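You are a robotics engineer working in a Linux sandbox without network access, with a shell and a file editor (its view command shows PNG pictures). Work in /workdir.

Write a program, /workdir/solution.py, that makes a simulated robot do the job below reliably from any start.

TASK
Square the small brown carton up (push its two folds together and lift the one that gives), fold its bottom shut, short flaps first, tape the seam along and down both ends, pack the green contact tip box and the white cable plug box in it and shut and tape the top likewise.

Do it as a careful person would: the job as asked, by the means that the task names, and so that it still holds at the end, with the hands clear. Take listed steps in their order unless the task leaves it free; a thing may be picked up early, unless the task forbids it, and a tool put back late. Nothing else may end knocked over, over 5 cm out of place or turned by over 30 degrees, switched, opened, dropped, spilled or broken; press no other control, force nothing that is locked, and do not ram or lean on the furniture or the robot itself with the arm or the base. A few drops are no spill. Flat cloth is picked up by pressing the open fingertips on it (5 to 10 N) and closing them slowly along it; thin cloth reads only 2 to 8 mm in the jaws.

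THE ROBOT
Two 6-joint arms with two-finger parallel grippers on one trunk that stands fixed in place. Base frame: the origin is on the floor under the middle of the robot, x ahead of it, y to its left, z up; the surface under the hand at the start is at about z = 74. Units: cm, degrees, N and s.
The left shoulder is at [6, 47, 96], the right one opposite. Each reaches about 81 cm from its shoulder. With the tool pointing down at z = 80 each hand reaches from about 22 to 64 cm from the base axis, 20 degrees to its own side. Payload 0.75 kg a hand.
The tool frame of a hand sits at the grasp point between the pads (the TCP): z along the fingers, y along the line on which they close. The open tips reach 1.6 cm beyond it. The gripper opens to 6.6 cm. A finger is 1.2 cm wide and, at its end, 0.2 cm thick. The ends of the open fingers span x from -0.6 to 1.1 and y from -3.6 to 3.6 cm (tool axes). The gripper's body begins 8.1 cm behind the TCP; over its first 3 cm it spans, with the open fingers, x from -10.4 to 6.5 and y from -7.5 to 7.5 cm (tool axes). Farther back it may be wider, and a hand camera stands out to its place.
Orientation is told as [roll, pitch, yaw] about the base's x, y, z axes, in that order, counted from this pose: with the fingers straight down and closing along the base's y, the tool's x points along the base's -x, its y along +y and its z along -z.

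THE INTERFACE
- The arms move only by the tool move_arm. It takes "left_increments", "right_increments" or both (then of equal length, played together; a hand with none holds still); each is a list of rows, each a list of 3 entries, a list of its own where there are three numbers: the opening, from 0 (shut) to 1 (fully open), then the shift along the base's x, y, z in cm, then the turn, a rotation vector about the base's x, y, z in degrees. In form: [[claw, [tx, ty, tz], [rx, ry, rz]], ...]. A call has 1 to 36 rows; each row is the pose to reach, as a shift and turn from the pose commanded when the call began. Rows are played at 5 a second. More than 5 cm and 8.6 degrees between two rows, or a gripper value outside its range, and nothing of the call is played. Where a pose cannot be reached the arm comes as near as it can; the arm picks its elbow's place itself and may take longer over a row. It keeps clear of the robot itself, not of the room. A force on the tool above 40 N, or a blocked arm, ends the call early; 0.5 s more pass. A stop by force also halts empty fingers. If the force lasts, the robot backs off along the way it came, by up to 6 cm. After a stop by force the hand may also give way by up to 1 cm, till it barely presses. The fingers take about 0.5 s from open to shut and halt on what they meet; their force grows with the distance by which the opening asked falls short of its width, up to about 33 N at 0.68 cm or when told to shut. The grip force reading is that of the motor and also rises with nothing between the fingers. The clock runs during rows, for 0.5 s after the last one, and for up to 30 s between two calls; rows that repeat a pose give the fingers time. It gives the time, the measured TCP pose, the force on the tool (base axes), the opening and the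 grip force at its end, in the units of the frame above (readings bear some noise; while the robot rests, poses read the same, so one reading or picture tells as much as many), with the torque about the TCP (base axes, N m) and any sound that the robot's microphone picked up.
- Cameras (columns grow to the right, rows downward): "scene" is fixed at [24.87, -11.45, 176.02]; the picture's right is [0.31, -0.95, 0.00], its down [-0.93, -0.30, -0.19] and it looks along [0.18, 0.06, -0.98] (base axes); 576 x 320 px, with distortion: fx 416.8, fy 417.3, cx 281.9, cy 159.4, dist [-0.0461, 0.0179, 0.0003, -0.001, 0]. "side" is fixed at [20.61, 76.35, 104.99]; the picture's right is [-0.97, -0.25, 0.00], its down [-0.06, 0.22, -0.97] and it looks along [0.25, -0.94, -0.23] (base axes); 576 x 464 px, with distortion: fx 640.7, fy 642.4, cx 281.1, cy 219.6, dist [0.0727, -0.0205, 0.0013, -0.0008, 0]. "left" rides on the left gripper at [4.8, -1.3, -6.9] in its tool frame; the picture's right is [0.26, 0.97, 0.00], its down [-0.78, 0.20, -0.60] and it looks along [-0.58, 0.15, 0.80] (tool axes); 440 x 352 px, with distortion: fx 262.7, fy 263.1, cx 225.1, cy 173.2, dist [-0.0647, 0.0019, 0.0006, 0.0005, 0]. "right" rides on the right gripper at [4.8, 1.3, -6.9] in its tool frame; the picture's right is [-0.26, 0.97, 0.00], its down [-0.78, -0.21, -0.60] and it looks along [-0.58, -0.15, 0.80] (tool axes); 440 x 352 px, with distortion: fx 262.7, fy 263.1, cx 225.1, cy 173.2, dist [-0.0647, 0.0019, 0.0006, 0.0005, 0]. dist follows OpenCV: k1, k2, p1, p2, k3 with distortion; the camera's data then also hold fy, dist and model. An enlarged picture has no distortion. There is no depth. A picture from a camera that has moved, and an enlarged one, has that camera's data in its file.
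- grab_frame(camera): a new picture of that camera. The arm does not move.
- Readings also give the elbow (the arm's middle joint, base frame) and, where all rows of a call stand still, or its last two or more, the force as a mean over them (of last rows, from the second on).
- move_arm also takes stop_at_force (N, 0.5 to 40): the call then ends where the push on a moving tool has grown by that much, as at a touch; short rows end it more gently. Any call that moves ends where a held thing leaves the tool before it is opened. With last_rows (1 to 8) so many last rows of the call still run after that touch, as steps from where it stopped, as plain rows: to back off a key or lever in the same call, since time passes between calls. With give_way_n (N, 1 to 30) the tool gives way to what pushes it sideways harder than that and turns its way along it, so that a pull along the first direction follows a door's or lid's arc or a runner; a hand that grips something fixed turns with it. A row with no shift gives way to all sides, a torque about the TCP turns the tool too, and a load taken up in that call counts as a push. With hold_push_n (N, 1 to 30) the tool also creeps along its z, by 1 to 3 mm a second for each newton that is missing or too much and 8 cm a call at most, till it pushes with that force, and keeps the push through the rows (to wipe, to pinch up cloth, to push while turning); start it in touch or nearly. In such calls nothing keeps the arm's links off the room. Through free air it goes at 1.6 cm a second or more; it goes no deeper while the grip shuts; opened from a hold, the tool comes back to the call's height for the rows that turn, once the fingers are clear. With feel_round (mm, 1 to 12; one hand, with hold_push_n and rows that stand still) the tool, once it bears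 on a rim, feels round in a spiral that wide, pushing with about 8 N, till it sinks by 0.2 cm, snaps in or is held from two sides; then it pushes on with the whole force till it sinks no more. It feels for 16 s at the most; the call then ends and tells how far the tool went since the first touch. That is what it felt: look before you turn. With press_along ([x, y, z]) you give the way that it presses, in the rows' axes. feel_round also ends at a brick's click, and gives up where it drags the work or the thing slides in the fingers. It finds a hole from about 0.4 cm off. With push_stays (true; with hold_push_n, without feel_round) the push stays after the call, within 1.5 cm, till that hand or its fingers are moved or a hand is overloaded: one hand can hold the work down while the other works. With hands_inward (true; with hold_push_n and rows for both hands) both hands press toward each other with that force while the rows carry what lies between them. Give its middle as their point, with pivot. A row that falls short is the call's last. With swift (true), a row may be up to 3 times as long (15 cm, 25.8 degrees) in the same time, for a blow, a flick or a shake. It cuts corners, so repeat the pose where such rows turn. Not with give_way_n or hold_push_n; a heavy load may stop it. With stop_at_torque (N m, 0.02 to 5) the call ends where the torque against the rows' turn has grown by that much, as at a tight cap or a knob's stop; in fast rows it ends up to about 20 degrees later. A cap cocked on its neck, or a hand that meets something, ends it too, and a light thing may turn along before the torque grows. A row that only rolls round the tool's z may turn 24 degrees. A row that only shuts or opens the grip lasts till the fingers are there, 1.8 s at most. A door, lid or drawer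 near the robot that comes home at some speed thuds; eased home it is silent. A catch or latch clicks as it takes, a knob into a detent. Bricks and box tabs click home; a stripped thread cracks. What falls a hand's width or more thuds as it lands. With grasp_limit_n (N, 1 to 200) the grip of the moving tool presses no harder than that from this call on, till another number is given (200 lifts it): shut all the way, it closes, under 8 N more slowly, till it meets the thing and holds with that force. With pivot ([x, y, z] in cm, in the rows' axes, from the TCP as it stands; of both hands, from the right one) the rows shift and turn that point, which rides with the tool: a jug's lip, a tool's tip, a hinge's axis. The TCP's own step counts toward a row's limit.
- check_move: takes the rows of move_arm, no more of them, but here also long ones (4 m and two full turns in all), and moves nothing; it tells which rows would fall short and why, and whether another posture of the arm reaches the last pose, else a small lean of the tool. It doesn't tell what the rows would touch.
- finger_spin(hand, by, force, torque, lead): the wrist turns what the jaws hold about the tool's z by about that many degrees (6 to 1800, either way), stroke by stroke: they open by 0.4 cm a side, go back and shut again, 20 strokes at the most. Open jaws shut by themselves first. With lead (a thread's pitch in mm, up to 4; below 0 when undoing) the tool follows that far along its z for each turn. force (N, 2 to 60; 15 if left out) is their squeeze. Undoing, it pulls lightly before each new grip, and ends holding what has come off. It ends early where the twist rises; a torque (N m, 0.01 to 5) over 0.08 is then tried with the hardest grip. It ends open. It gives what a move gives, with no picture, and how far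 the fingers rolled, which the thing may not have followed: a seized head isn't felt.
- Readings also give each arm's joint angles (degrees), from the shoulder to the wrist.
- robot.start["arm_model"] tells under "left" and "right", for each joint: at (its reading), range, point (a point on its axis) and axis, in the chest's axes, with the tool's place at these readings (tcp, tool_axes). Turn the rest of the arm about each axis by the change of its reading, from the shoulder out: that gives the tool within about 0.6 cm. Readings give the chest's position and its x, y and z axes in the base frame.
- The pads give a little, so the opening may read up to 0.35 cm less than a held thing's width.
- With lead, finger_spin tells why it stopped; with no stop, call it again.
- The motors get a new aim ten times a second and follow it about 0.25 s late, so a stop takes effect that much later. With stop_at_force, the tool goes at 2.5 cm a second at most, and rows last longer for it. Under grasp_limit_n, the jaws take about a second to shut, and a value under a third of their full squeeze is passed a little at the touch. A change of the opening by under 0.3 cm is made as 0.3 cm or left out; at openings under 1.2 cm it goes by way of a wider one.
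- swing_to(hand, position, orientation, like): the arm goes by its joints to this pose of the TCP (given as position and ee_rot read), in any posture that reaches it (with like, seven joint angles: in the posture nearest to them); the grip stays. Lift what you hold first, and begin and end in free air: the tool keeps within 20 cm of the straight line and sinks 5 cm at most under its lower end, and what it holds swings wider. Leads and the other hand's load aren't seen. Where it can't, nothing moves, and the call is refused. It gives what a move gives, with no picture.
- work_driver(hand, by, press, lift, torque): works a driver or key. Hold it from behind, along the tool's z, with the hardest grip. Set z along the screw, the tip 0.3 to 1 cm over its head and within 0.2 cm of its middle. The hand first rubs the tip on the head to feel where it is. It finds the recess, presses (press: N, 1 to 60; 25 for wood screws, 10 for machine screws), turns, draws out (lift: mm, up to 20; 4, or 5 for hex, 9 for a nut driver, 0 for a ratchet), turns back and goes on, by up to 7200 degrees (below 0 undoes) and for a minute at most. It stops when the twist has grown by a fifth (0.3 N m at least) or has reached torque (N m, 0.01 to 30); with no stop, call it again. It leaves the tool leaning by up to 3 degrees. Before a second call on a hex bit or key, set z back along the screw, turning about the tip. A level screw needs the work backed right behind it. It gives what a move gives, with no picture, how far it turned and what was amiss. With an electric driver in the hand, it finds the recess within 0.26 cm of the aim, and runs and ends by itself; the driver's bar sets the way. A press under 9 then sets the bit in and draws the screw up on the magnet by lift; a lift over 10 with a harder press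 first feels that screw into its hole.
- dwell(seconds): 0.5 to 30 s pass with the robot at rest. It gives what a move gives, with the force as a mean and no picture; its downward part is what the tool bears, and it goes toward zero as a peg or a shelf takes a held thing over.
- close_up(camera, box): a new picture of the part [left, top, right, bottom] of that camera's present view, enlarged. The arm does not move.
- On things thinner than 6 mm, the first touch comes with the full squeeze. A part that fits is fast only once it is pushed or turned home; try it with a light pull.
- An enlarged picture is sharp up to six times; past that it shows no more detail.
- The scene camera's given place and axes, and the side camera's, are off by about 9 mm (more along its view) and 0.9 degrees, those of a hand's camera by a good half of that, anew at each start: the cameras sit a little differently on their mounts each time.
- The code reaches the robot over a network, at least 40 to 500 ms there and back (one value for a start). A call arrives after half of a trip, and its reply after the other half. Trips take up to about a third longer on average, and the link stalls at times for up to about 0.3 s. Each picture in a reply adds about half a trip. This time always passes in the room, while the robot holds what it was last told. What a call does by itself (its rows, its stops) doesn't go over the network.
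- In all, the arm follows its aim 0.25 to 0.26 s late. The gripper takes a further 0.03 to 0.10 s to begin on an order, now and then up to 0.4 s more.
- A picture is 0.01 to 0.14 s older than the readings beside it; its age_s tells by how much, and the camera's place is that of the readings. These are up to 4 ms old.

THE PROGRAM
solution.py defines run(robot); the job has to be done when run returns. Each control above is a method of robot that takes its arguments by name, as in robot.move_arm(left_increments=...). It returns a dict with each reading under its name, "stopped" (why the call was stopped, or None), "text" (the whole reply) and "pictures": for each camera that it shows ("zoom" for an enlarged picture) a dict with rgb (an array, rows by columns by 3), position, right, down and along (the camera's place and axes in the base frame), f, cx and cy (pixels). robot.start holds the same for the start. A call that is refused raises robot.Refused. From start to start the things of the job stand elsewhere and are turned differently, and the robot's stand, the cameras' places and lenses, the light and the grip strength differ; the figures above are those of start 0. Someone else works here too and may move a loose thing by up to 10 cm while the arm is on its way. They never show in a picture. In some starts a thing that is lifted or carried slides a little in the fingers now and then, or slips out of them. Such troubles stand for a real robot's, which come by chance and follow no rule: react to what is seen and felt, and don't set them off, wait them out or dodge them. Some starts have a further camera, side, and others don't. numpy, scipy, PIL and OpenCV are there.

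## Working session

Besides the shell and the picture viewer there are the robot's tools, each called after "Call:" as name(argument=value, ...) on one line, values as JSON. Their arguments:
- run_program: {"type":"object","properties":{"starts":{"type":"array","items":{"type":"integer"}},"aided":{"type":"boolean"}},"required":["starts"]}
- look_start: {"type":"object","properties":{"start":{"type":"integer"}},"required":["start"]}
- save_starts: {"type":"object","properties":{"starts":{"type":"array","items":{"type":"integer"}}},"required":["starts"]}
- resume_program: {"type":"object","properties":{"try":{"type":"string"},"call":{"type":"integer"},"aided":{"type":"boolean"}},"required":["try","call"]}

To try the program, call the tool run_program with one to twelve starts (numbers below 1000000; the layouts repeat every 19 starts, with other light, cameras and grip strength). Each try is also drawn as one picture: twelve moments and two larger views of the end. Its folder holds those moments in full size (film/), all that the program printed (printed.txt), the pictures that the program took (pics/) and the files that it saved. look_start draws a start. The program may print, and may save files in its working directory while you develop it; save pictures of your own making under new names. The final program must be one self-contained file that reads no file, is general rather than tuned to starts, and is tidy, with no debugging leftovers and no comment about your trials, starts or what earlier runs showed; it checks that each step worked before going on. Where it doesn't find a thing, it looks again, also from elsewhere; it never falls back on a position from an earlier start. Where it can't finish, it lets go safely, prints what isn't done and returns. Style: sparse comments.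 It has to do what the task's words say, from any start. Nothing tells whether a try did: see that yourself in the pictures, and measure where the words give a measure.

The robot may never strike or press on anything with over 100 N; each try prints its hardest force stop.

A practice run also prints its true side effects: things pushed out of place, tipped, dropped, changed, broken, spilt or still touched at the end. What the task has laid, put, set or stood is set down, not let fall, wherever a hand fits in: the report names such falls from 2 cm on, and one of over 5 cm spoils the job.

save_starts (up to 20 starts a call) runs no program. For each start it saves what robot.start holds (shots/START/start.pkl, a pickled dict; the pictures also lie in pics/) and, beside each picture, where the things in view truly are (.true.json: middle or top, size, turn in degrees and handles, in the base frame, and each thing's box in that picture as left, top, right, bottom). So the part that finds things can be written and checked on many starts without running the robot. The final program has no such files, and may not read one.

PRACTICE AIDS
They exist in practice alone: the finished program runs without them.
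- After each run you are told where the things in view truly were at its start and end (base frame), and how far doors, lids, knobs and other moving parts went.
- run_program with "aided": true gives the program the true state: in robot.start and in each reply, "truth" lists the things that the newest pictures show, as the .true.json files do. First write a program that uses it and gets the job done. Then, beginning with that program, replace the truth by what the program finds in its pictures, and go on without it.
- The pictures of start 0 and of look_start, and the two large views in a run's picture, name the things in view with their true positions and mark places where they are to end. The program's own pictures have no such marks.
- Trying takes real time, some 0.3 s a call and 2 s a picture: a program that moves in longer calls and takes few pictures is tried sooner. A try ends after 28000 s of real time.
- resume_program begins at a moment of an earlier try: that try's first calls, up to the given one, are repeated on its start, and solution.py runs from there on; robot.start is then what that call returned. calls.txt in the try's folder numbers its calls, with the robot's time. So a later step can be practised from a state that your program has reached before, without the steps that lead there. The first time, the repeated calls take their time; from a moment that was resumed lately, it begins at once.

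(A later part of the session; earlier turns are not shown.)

```bash
cd /workdir && sed -n '/MARK square_up/,$p' runs/095_start1/log.txt | cut -c1-190 | grep -v "roller\|seen" | head -150
```

```text
MARK square_up 186
  see 191 flat  2 [ 48.4 -10.9 -87.1  95.6] [ 0.4 -0.1 -0.1]
   194 pinched 0.25 l[-0.65 -0.11 -0.01] r[ 0.1   0.02 -0.28] W83.6 c:[48.0, -10.8, 74.2] y-87.0 t0
   197 carried 0.25 l[-0.69 -0.14 -0.04] r[-0.1   0.09  0.01] W83.7 backB:-2 c:[54.1, -11.4, 90.8] y112.0 t86
  see 202 carto 1 [ 46.6 -14.  -68.    6.   -0.4   1.7   1. ] [-0.   0.5  0. ]
MARK stand_up 203
  see 206 carto 2 [ 46.5 -14.  -68.    5.7  -0.7   2.2   0.5] [ 0.2 -0.3 -0. ]
   211 pinched 0.25 l[-0.74 -0.17 -0.01] r[-0.18  0.14 -0.7 ] W83.8 c:[54.6, -11.2, 87.7] y112.0 t90
   213 twisted l[-0.76 -0.18  0.02] r[ 0.04 -0.18 -0.32] W88.7 c:[54.7, -11.1, 87.6] y113.0 t90 rightB:52
   217 braced l[-0.76 -0.18  0.02] r[-0.02 -0.08 -0.41] W85.6 c:[54.6, -10.8, 87.6] y113.0 t90 rightB:24
MARK brace 218
  see 222 carto 3 [ 46.7 -13.8 -67.2   4.2  -0.3   1.3   0.2] [ 0.3 -0.2 -0.2]
   228  F l[-1.  3.  7.] r[ 5. -2. -2.] l[-0.19 -0.22  1.59] r[-0.22 -0.03 -0.42] W85.3 backB:-3 c:[54.7, -11.0, 87.6] y113.0 t90 rightB:53
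   230  F l[ 2. -3.  6.] r[5. 0. 0.] l[-0.16 -0.28  1.23] r[-0.25  0.04 -0.34] W87.6 c:[53.6, -10.0, 88.4] y111.0 t91 rightB:109
   232  F l[ 0.  1. -4.] r[ 5.  1. -2.] l[-0.19  0.11  0.72] r[-0.26  0.03 -0.39] W87.5 c:[54.1, -10.6, 87.6] y109.0 t90 rightB:56
MARK crease_left_flap 234
  see 237 carto 2 [ 46.2 -13.6 -70.8   2.3   0.1  -1.2   2. ] [ 0.3 -0.1  0.2]
  see 242 carto 2 [ 46.2 -13.5 -70.7   2.3   0.3  -1.3   2.1] [ 0.4 -0.5  0.3]
   247 pinched 0.25 l[-0.12  0.08 -0.27] r[-0.35  0.01 -0.12] W87.4 c:[54.0, -10.6, 87.7] y110.0 t90 rightB:56
  see 248 carto 1 [ 46.  -13.6 -70.4   2.5  -2.   -0.    2. ] [ 0.3 -0.4 -0.4]
  see 250 carto 1 [ 47.5 -15.1 -68.2   4.1  -1.6  -2.    1.9] [ 0.3 -0.6 -0.2]
   256  F l[-4.  5.  0.] r[10. -2.  4.] l[ 0.01 -0.09  0.26] r[ 0.8  -0.43  1.23] W86.3 backB:-2 backT:2 c:[54.8, -11.8, 87.9] y109.0 t90 leftB:49 rightB:56
   258  F l[-3.  2.  1.] r[0. 1. 6.] l[-0.25 -0.34  0.14] r[0.13 0.52 0.83] W87.8 c:[54.7, -11.9, 87.9] y110.0 t90 leftB:120 rightB:56
   260  F l[-3.  2.  0.] r[-9.  0. -2.] l[-0.22 -0.36  0.23] r[0.09 0.05 0.52] W87.4 c:[54.9, -11.9, 87.9] y111.0 t90 leftB:62 rightB:56
   264 both F l[-1.  0. -1.] r[-0.  4.  6.] l[-0.19 -0.35  0.1 ] r[-0.19  0.32  0.32] W92.0 c:[55.4, -11.8, 87.9] y114.0 t90 leftB:99 rightB:102
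   266 twisted l[0.17 0.22 1.25] r[-0.18  0.33  0.11] W92.2 backT:2 c:[55.2, -11.3, 87.6] y116.0 t90 frontB:35 leftB:99 rightB:100
   269 twisted l[-0.01  0.07  1.09] r[ 0.19 -0.2  -0.13] W92.1 c:[55.4, -11.2, 87.7] y116.0 t90 frontB:68 leftB:88 rightB:89
   272 taken F l[ 1. -0.  8.] r[2. 1. 4.] l[-0.01  0.11  1.02] r[-0.08 -0.23 -0.18] W92.1 c:[55.4, -11.2, 87.7] y116.0 t90 frontB:68 leftB:88 rightB:89
   274 taken F l[ 3. -2.  8.] r[ 4. -0. 21.] l[0.1  0.19 0.9 ] r[ 0.11 -0.11  0.55] W92.1 c:[55.5, -11.0, 87.6] y116.0 t90 frontB:69 frontT:2 leftB:88 rightB:89
   278 pressed F l[ 4. -5. -3.] r[ 4.  3. 29.] l[0.44 0.55 0.04] r[ 0.03  0.35 -0.25] W91.6 backT:-2 c:[55.5, -10.0, 87.6] y119.0 t90 frontB:90 frontT:4 leftB:90 rightB:90
  see 281 carto 2 [ 48.4 -14.7 -61.4  -1.4  90.   -1.6  90. ] [ 0.4 -0.3 -0.4]
  see 284 carto 2 [ 48.4 -14.6 -61.4   0.3  90.   -1.5  90. ] [ 0.5 -0.2 -0.4]
   289 pinched 0.25 l[-0.03 -0.11  0.45] r[ 0.01  0.37 -0.21] W91.6 backT:-2 c:[55.4, -10.0, 87.6] y119.0 t90 frontB:90 frontT:3 leftB:90 rightB:90
   291 twisted l[ 0.27 -0.23  2.29] r[ 0.12  0.18 -0.13] W92.0 backB:48 c:[55.8, -10.3, 87.6] y117.0 t90 frontB:90 frontT:3 leftB:90 rightB:90
  see 294 carto 1 [ 47.8 -15.1 -63.1   1.6  28.4  37.6  90. ] [ 0.3 -0.2 -0.1]
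  see 296 carto 1 [ 47.4 -12.8 -47.8  -0.6  48.7  38.2  90. ] [ 0.3 -0.1  0.2]
MARK crease_flaps 297
   300 twisted l[ 0.13 -0.15  1.21] r[0.02 0.2  0.05] W90.0 backB:72 c:[53.5, -7.3, 87.6] y132.0 t90 frontB:50 leftB:89 rightB:89
   303 taken F l[-0. -1.  7.] r[2. 1. 2.] l[ 0.22 -0.09  1.25] r[-0.12  0.28 -1.27] W90.0 backB:72 c:[53.5, -7.2, 87.7] y132.0 t90 frontB:50 leftB:89 rightB:89
   305 taken F l[1. 0. 8.] r[ 5. -0. 15.] l[ 0.32 -0.03  1.13] r[ 0.01  0.33 -0.73] W89.9 backB:73 c:[53.6, -7.2, 87.6] y133.0 t90 frontB:50 leftB:89 rightB:89
   307 taken F l[ 2. -1.  8.] r[ 4.  0. 17.] l[0.29 0.   1.06] r[-0.02  0.37 -0.12] W89.9 backB:73 c:[53.6, -7.2, 87.6] y133.0 t90 frontB:50 leftB:89 rightB:89
   311 pressed F l[ 4. -5. -3.] r[ 4.  2. 29.] l[0.39 0.1  0.08] r[-0.11  0.47 -0.15] W89.1 backB:90 backT:2 c:[53.5, -7.3, 87.6] y132.0 t90 frontB:50 frontT:2 leftB:90 rightB:90
  see 316 carto 2 [ 47.1 -13.2 -47.4   4.5  51.5  90.   91. ] [ 0.2 -0.2  0.6]
   318 down F l[ 4. -8. 24.] r[ 2. -1. 26.] l[-0.03 -0.18 -0.43] r[-0.15  0.45 -0.17] W89.1 backB:90 backT:2 c:[53.4, -7.4, 87.6] y132.0 t90 frontB:90 leftB:90 rightB:90
   320 shut F l[ 3. -7. 25.] r[-8. -3. -4.] l[-0.03 -0.19 -0.46] r[-0.1  -0.   -0.44] W89.1 backB:90 backT:4 c:[53.2, -7.6, 87.6] y132.0 t90 frontB:90 leftB:90 rightB:90
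MARK fold_long_flaps 321
  see 322 carto 1 [ 47.  -13.3 -47.8   0.6  90.   90.   91. ] [0.3 0.  0.2]
  see 325 tape  2 [ 60.1 -54.2 -17.8] 
  see 328 tape  1 [ 59.9 -53.8 -16. ] [0.2 0.  0. ]
   331 gun l[-0.18 -0.16 -0.5 ] r[0.16 0.19 0.09] W89.0 backB:90 backT:4 c:[53.2, -7.6, 87.6] y132.0 t90 frontB:90 leftB:90 rightB:90
  tilt 3 8.98
  hold [11.81 -0.43 -0.65] [0.39 0.93 0.18] 0.67
  tilt 6 8.91
  >> 342 heard: rip
  >> 348 heard: rip
  >> 352 heard: rip
  >> 366 heard: rip
  >> 368 heard: rip
  >> 372 heard: rip
  >> 374 heard: rip
   379 anchor F l[ 7. -5. 32.] r[-1. -3.  6.] l[ 0.24 -0.25 -0.43] r[ 0.11 -0.02  0.23] W89.0 backB:90 backT:3 c:[53.3, -7.5, 87.6] y132.0 t90 frontB:90 leftB:90 rightB:90
  >> 398 heard: snap
  RETRY the tape does not take tape>lay_tape>roll
  see 408 tape  2 [ 60.1 -53.9 -17.5] 
  see 411 tape  1 [ 59.9 -53.5 -15.8] [ 0.3 -0.1  0.2]
   416 gun l[ 0.18 -0.2  -0.42] r[ 0.49 -0.46  0.51] W89.0 backB:90 backT:2 c:[53.4, -7.4, 87.6] y132.0 t90 frontB:90 leftB:90 rightB:90
  tilt 3 8.98
  hold [14.06  0.43 -0.16] [0.42 0.92 0.18] 0.75
  tilt 6 5.89
  >> 430 heard: rip
  >> 434 heard: snap, rip
  >> 438 heard: rip
  >> 440 heard: rip
  >> 442 heard: rip
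  >> 446 heard: rip
  >> 450 heard: rip
  >> 468 heard: rip
  >> 470 heard: rip
  >> 476 heard: snap
  see 490 tape  2 [ 60.2 -54.  -17.4] 
  see 491 carto 1 [ 47.3 -13.3 -47.4   2.6  90.   90.   91. ] [ 0.2 -0.2  0.6]
  see 495 tape  1 [ 59.9 -53.6 -15.8] [ 0.1 -0.1  0.2]
   499 gun l[-0.57 -0.11 -0.3 ] r[ 0.3  -0.46  0.04] W89.0 backB:90 c:[53.5, -7.3, 87.6] y132.0 t90 leftB:90 short kitting board:[69.5, -70.5, 44.9] y-90.0 t0 striped capacitor:[58.5, -25.2,
  tilt 3 10.90
  hold [12.41 -0.29 -0.25] [0.35 0.92 0.18] 0.67
  tilt 6 11.51
   510 anchor F l[-4.  3. 28.] r[ 3.  1. -5.] l[-0.42 -0.37 -0.36] r[0.02 0.2  0.33] W89.0 backB:90 c:[53.5, -7.3, 87.6] y132.0 t90 frontB:90 leftB:90 rightB:90
  see 551 tape  2 [ 60.2 -54.5 -18.1] 
  see 552 carto 1 [ 47.3 -13.3 -47.5   2.6  90.   90.   91. ] [ 0.2 -0.2  0.5]
MARK tape 554
  see 555 carto 1 [ 47.3 -13.3 -47.5   2.6  90.   90.   91. ] [ 0.2 -0.2  0.5]
  see 563 carto 3 [ 47.3 -13.3 -47.6   2.5  90.   90.   91. ] [ 0.3 -0.3  0.4]
   569 clamp 0 l[ 0.29 -0.15  0.31] r[-0.05 -0.35 -0.53]  F l[-13.  17.   3.] r[ 15. -11.  -3.] [54.2, -8.0, 87.6] 133.00 90
   571 clamp 0 l[-0.11 -0.26  0.31] r[ 0.08 -0.13 -0.14]  F l[-1.  6. -4.] r[12. -8. -2.] [55.1, -1.5, 87.6] 117.00 90
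   573 clamp 0 l[-0.36 -0.18  0.43] r[0.26 0.11 0.22]  F l[-6. 10.  3.] r[ 7. -8. -4.] [55.4, 4.9, 87.6] 100.00 90
  see 578 carto 3 [ 47.1   3.3 -79.6   1.5  90.   90.   91. ] [ 0.3 -0.3  0.4]
   584 clamp 180 l[0.37 0.28 0.15] r[0.28 0.29 0.38]  F l[-8. 17.  2.] r[ -4. -15.   1.] [55.1, 6.0, 87.7] 101.00 90
   586 clamp 216 l[ 0.11 -0.18 -0.13] r[ 0.25 -0.11  0.03]  F l[-3. 12. -5.] r[  2. -11.  -4.] [54.2, 5.4, 86.2] 103.00 54
   588 clamp 252 l[ 0.04 -0.24  0.14] r[ 0.03 -0.2  -0.01]  F l[-4. 12.  1.] r[ 5. -9. -2.] [50.9, 4.5, 82.6] 102.00 18
   590 clamp 288 l[-0.05 -0.24  0.07] r[ 0.06 -0.15 -0.5 ]  F l[-7. 14.  1.] r[  9. -11.  -5.] [46.3, 3.6, 80.9] 99.00 18
   592 clamp 324 l[ 0.03 -0.06 -0.09] r[0.   0.06 0.25]  F l[-0. 12.  2.] r[ -4. -13.   2.] [41.8, 2.6, 80.6] 98.00 53
   594 clamp 360 l[ 0.26 -0.22  0.2 ] r[ 0.01 -0.16  0.54]  F l[-7. 15.  2.] r[ -3. -14.   2.] [38.7, 1.9, 79.5] 99.00 89
  see 602 carto 2 [ 47.4   3.3 -81.   -0.7   1.2  -0.5   1.8] [ 0.4 -0.1  0. ]
MARK turn_upright 603
  see 605 green 1 [  42.4   25.7 -119.9] [ 0.2 -0.1  0.1]
   611 lifted 4.97 l[ 0.55 -0.05  0.23] r[-0.33  0.16  0.03] 
  see 614 carto 2 [ 47.5   3.2 -80.9  -1.    1.4  -2.4   2.7] [ 0.4 -0.2  0.1]
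   618 entry F l[ 1. -1. -2.] r[1. 1. 0.] l[-0.02 -0.38  0.56] r[-0.32  0.19  0.03] W89.0 backB:89 c:[38.5, 2.0, 79.2] y99.0 t89 frontB:90 leftB:90 rightB:90
   620 entry F l[ 1. -2.  1.] r[ 1. -0.  0.] l[ 0.11 -0.13  0.1 ] r[-0.34  0.2   0.06] W89.0 backB:89 c:[38.5, 2.0, 79.2] y99.0 t89 frontB:90 leftB:90 rightB:90
   622 down F l[-6.  6.  8.] r[1. 0. 1.] l[ 0.16 -0.05  0.13] r[-0.34  0.2   0.06] W89.0 backB:89 c:[39.2, 1.6, 79.4] y99.0 t91 frontB:90 leftB:90 rightB:90
   625 out F l[-1.  0. -3.] r[ 2. -0.  1.] l[ 0.   -0.07 -0.7 ] r[-0.39  0.23  0.  ] W89.0 backB:90 c:[38.7, 1.2, 79.4] y102.0 t91 frontB:90 leftB:90 rightB:90
{'name': 'green contact tip box', 'centre': [51.2, 3.4, 76.5], 'size': [10.0, 5.0, 3.5], 'yaw': 103.0, 'tilt': 1, 'foot_top_z': [74.7, 78.3]}
  see 627 white 1 [ 60.6  19.6 -85.6] [ 0.2 -0.1  0.4]
   633 lifted 5.45 l[ 0.23 -0.02 -0.53] r[-0.41  0.24  0.04] 
  see 636 carto 2 [ 47.5   2.8 -78.3  -1.1  -2.3  -2.    2.2] [ 0.3 -0.2 -0.3]
   640 entry F l[ 9. -8. -2.] r[1. 0. 0.] l[-0.18 -0.18 -0.36] r[-0.42  0.21  0.04] W89.0 backB:90 c:[38.7, 1.2, 79.4] y102.0 t91 frontB:90 leftB:90 rightB:90
   642 entry F l[-8.  7. -1.] r[-0.  0.  1.] l[ 0.06 -0.39  0.33] r[-0.42  0.21  0.04] W89.0 backB:90 c:[38.7, 1.2, 79.4] y102.0 t91 frontB:90 leftB:90 rightB:90
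   644 down F l[ 1. -0.  6.] r[0. 0. 1.] l[-0.25 -0.18 -0.5 ] r[-0.42  0.21  0.04] W89.0 backB:90 c:[38.7, 1.2, 79.4] y102.0 t91 frontB:90 leftB:90 rightB:90
   647 out F l[ 8. -7.  2.] r[ 1. -1. -0.] l[ 0.29 -0.1  -0.86] r[-0.44  0.22  0.07] W89.0 backB:90 c:[38.9, 1.1, 79.4] y102.0 t90 frontB:90 leftB:90 rightB:90
{'name': 'white cable plug box', 'centre': [43.9, 1.3, 77.1], 'size': [12.5, 5.5, 4.5], 'yaw': 102.0, 'tilt': 0, 'foot_top_z': [74.8, 79.3]}
  see 649 carto 1 [ 47.7   2.8 -78.3  -1.1  -2.2  -2.    1.9] [ 0.3 -0.1 -0.3]
MARK pack 650
  see 654 carto 3 [ 47.7   2.7 -78.3  -0.9  -2.2   1.5   2.2] [ 0.3 -0.2 -0.3]
   658  F l[-2.  7.  6.] r[-1. -4.  1.] l[0.5  0.1  0.22] r[ 0.47 -0.15 -0.05] W89.0 backB:90 c:[38.9, 0.5, 79.2] y102.0 t90 frontB:90 leftB:90 leftT:3 rightB:90 rightT:61 striped capacitor:
   660  F l[ 2. -0.  8.] r[-1. -3.  1.] l[ 0.01 -0.37  0.35] r[ 0.48 -0.13 -0.03] W89.0 backB:90 c:[38.9, 0.5, 79.2] y102.0 t90 frontB:90 leftB:90 leftT:2 rightB:90 rightT:119
   662  F l[-1.  0. -3.] r[-1. -1.  1.] l[ 0.03 -0.11 -0.38] r[ 0.3   0.11 -0.01] W89.0 backB:90 c:[38.7, 1.2, 79.4] y102.0 t90 frontB:90 leftB:90 rightB:90 rightT:62
MARK crease_left_flapT 664
  see 667 carto 2 [ 47.5   2.8 -78.2  -0.9  -2.    4.2   3.3] [ 0.3 -0.2 -0.2]
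  see 672 carto 2 [ 47.5   2.8 -78.2  -1.   -1.9   2.4   3.5] [ 0.3 -0.2 -0.2]
   677 pinched 0.25 l[ 0.24 -0.18  0.45] r[-0.58 -0.01 -0.23] W89.0 backB:90 c:[38.8, 1.3, 79.3] y101.0 t90 frontB:90 leftB:90 rightB:90 rightT:62
  see 678 carto 1 [ 47.6   2.9 -78.6  -1.3  -0.2   2.4   3.1] [ 0.3 -0.1  0.4]
  see 680 carto 1 [ 47.5 -14.7 -68.6  -1.1   2.4  -3.7   4.5] [ 0.6 -0.   0.4]
   684  F l[-2.  3.  0.] r[11. -1.  3.] l[ 0.02 -0.11  0.39] r[ 0.57 -0.59  0.43] W89.0 backB:90 c:[38.1, -17.6, 79.2] y109.0 t90 frontB:90 leftB:90 leftT:55 rightB:90 rightT:62
   686  F l[-3.  2.  1.] r[1. 2. 7.] l[-0.02 -0.21  0.48] r[-0.07  0.43  0.17] W89.0 backB:90 c:[38.1, -17.6, 79.3] y110.0 t90 frontB:90 leftB:90 leftT:119 rightB:90 rightT:62
   688  F l[-3.  2.  1.] r[-10.   1.  -1.] l[-0.02 -0.21  0.48] r[ 0.03 -0.23 -0.31] W89.0 backB:90 c:[38.1, -17.7, 79.3] y110.0 t90 frontB:90 leftB:90 leftT:63 rightB:90 rightT:62
   692 both F l[-1. -1.  1.] r[1. 6. 5.] l[-0.34 -0.54  0.45] r[-0.44  0.59  0.3 ] W89.0 backB:90 c:[38.4, -18.6, 79.2] y112.0 t90 frontB:90 leftB:90 leftT:98 rightB:90 rightT:96 striped cap
   694 twisted l[-0.18 -0.64  1.97] r[-0.23  0.24 -0.02] W88.9 backB:90 backT:37 c:[38.8, -18.8, 79.3] y113.0 t90 frontB:90 leftB:90 leftT:100 rightB:90 rightT:96 striped capacitor:[58.5, -1
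   697 twisted l[-0.15 -0.58  1.43] r[ 0.11 -0.08 -0.17] W88.9 backB:90 backT:70 c:[39.6, -18.4, 79.3] y113.0 t90 frontB:90 leftB:90 leftT:88 rightB:90 rightT:89
   700 taken F l[-4.  3.  7.] r[ 2. -1.  7.] l[-0.23 -0.67  1.38] r[-0.17 -0.17 -1.13] W88.9 backB:90 backT:70 c:[39.6, -18.4, 79.3] y113.0 t90 frontB:90 leftB:90 leftT:88 rightB:90 rightT:8
   702 taken F l[-3.  2.  5.] r[ 4.  0. 17.] l[-0.11 -0.63  1.45] r[-0.06 -0.13 -0.47] W88.9 backB:90 backT:70 c:[39.6, -18.4, 79.3] y113.0 t90 frontB:90 leftB:90 leftT:88 rightB:90 rightT:8
   704 taken F l[-4.  2.  6.] r[ 2. -1. 19.] l[-0.12 -0.62  1.34] r[ 0.05 -0.03  0.18] W88.9 backB:90 backT:70 c:[39.6, -18.4, 79.3] y113.0 t90 frontB:90 leftB:90 leftT:88 rightB:90 rightT:8
   708 pressed F l[ 3. -5. -6.] r[ 3.  1. 27.] l[0.58 0.17 0.23] r[-0.45 -0.06 -0.8 ] W88.9 backB:90 backT:90 c:[39.6, -18.2, 79.3] y113.0 t90 frontB:90 leftB:90 leftT:90 rightB:90 rightT:90
  see 711 carto 2 [ 47.8 -14.7 -66.7   1.7  90.   -1.   85.6] [0.2 0.1 0.3]
   715 pinched 0.25 l[-0.08 -0.09 -0.05] r[-0.46  0.   -0.7 ] W88.9 backB:90 backT:90 c:[39.6, -18.2, 79.2] y113.0 t90 frontB:90 leftB:90 leftT:90 rightB:90 rightT:90
   717 twisted l[ 0.33 -0.02  0.78] r[-0.42 -0.09 -0.75] W88.9 backB:90 backT:90 c:[39.6, -18.3, 79.2] y114.0 t90 frontB:90 frontT:59 leftB:90 leftT:90 rightB:90 rightT:90
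  see 720 carto 1 [ 47.5 -14.3 -66.6  -1.5  47.8  38.7  85.6] [0.1 0.4 0.4]
  see 722 carto 1 [ 47.1 -13.8 -50.6  -0.8  53.3  38.4  85.6] [0.  0.3 0.4]
MARK crease_flapsT 723
   726 twisted l[ 0.14 -0.4   0.96] r[-0.29  0.1  -0.48] W88.9 backB:90 backT:53 c:[40.6, -20.0, 79.2] y130.0 t90 frontB:90 frontT:71 leftB:90 leftT:89 rightB:90 rightT:88
   729 taken F l[-5.  5.  5.] r[ 2. -0.  3.] l[ 0.13 -0.43  0.91] r[-0.33  0.05 -1.11] W88.9 backB:90 backT:53 c:[40.6, -20.0, 79.2] y130.0 t90 frontB:90 frontT:71 leftB:90 leftT:89 rightB:9
```

```bash
cd /workdir && ls runs/095_start1/pics | grep png | tail -150 | tr '\n' ' '; cat dev/mont.py; cat dev/env.py
```

```text
591_zoom.png 597_scene.png 599_scene.png 601_scene.png 604_left.png 605_right.png 606_zoom.png 612_scene.png 614_scene.png 616_scene.png 618_scene.png 620_scene.png 622_scene.png 629_scene.png 630_zoom.png 633_left.png 641_left.png 642_zoom.png 646_scene.png 648_scene.png 650_left.png 653_left.png 655_left.png 663_left.png 664_zoom.png 668_scene.png 670_scene.png 672_left.png 675_left.png 677_zoom.png 680_left.png 681_right.png 682_zoom.png 686_scene.png 688_scene.png 690_scene.png 694_scene.png 695_zoom.png 699_left.png 700_zoom.png 705_scene.png 706_zoom.png 708_zoom.png 712_scene.png 714_scene.png 716_scene.png 720_scene.png 722_scene.png 725_scene.png 728_scene.png 730_scene.png 732_scene.png 736_scene.png 738_left.png 739_zoom.png 743_scene.png 745_scene.png 748_zoom.png 750_zoom.png 754_scene.png 757_scene.png 759_scene.png 761_scene.png 765_scene.png 770_left.png 771_zoom.png 773_scene.png 775_scene.png 777_zoom.png 779_scene.png 780_zoom.png 783_right.png 786_scene.png 791_zoom.png 796_scene.png 798_scene.png 800_scene.png 802_scene.png 804_scene.png 806_scene.png 808_scene.png 810_scene.png 812_scene.png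 814_scene.png 816_scene.png 818_scene.png 820_scene.png 824_scene.png 826_scene.png 828_scene.png 830_scene.png 832_scene.png 834_scene.png 836_scene.png 838_scene.png 840_scene.png 842_scene.png 844_scene.png 846_scene.png 848_scene.png 850_scene.png 863_scene.png 864_zoom.png 867_right.png 872_scene.png 877_zoom.png 881_scene.png 883_scene.png 885_scene.png 887_scene.png 889_scene.png 891_scene.png 893_scene.png 895_scene.png 897_scene.png 899_scene.png 901_scene.png 903_scene.png 905_scene.png 907_scene.png 909_scene.png 911_scene.png 913_scene.png 915_scene.png 917_scene.png 919_scene.png 921_scene.png 923_scene.png 925_scene.png 927_scene.png 939_scene.png 940_zoom.png 943_right.png 948_scene.png 953_zoom.png 958_scene.png 960_scene.png 962_scene.png 964_scene.png 966_scene.png 968_scene.png 970_scene.png 972_scene.png 974_scene.png 976_scene.png 978_scene.png 980_scene.png 982_scene.png 984_scene.png 986_scene.png import sys
from PIL import Image, ImageDraw
def mont(files,out,cols=3,scale=1.0):
    ims=[Image.open(f).convert('RGB') for f in files]
    ims=[i.resize((int(i.width*scale),int(i.height*scale)),Image.LANCZOS) for i in ims]
    w=max(i.width for i in ims);h=max(i.height for i in ims)
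    rows=(len(ims)+cols-1)//cols
    W=Image.new('RGB',(w*cols,h*rows))
    d=ImageDraw.Draw(W)
    for k,i in enumerate(ims):
        W.paste(i,((k%cols)*w,(k//cols)*h))
        d.text(((k%cols)*w+3,(k//cols)*h+3),files[k].split('/')[-1],fill=(255,255,0))
    W.save(out)
if __name__=='__main__':
    mont(sys.argv[4:],sys.argv[1],int(sys.argv[2]),float(sys.argv[3]))
import glob,json,pickle,re,sys
exec(''.join(open(_f).read() for _f in sorted(glob.glob('/workdir/src/[a-z]_*.py'))))
from PIL import Image
np.set_printoptions(precision=2, suppress=True, linewidth=200)
def load(f):
    p=json.load(open(f.replace('.png','.json')))
    p={k:(np.array(v) if isinstance(v,list) else v) for k,v in p.items()}
    p['rgb']=np.array(Image.open(f).convert('RGB')); return p
def tr(i):
    T={}
    for f in glob.glob(f'/workdir/shots/{i%19}/pics/000_*.true.json'):
        t=json.load(open(f)); t=t if isinstance(t,list) else t['things']
        for x in t: T[x['name']]=x
    return T
def draw(view,solids,col=(255,255,0),im=None):
    im=view.rgb.copy() if im is None else im
    for c in solids: cv2.polylines(im,[cv2.convexHull((view.project(c)*16).astype(np.int32))],True,col,1,cv2.LINE_AA,4)
    return im
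def sheet(ims,cols,f='/workdir/m1.png',s=1):
    ims=[cv2.resize(i,None,fx=s,fy=s,interpolation=cv2.INTER_AREA) for i in ims]
    h=max(i.shape[0] for i in ims); w=max(i.shape[1] for i in ims); W=np.zeros((h*((len(ims)+cols-1)//cols),w*cols,3),np.uint8)
    for k,i in enumerate(ims): W[k//cols*h:k//cols*h+i.shape[0],k%cols*w:k%cols*w+i.shape[1]]=i
    cv2.imwrite(f,W[...,::-1])
S0=pickle.load(open('/workdir/shots/0/start.pkl','rb')); HL,HR=Hand('left',S0),Hand('right',S0)
def flat(T):
    "front wall centre and yaw of the flat carton from truth"
    n='small brown carton'
    if n in T: return vec(*T[n]['centre'][:2],T[n]['yaw'])
    ax=[T[k]['axis'] for k in (n+' back bottom flap',) if k in T]+[[-T[k]['axis'][1],T[k]['axis'][0]] for k in (n+' back wall',) if k in T]
    yaw=bearing(np.mean([a[:2] for a in ax],0)); return vec(*(vec(*T[n+' back wall']['centre'])-17*heading(yaw))[:2],yaw)
```

```bash
cd /workdir/runs/095_start1/pics && python3 ../../../dev/mont.py /workdir/m1.png 3 0.8 591_zoom.png 604_left.png 605_right.png 677_zoom.png 680_left.png 672_left.png
```

```text
(no output)
```

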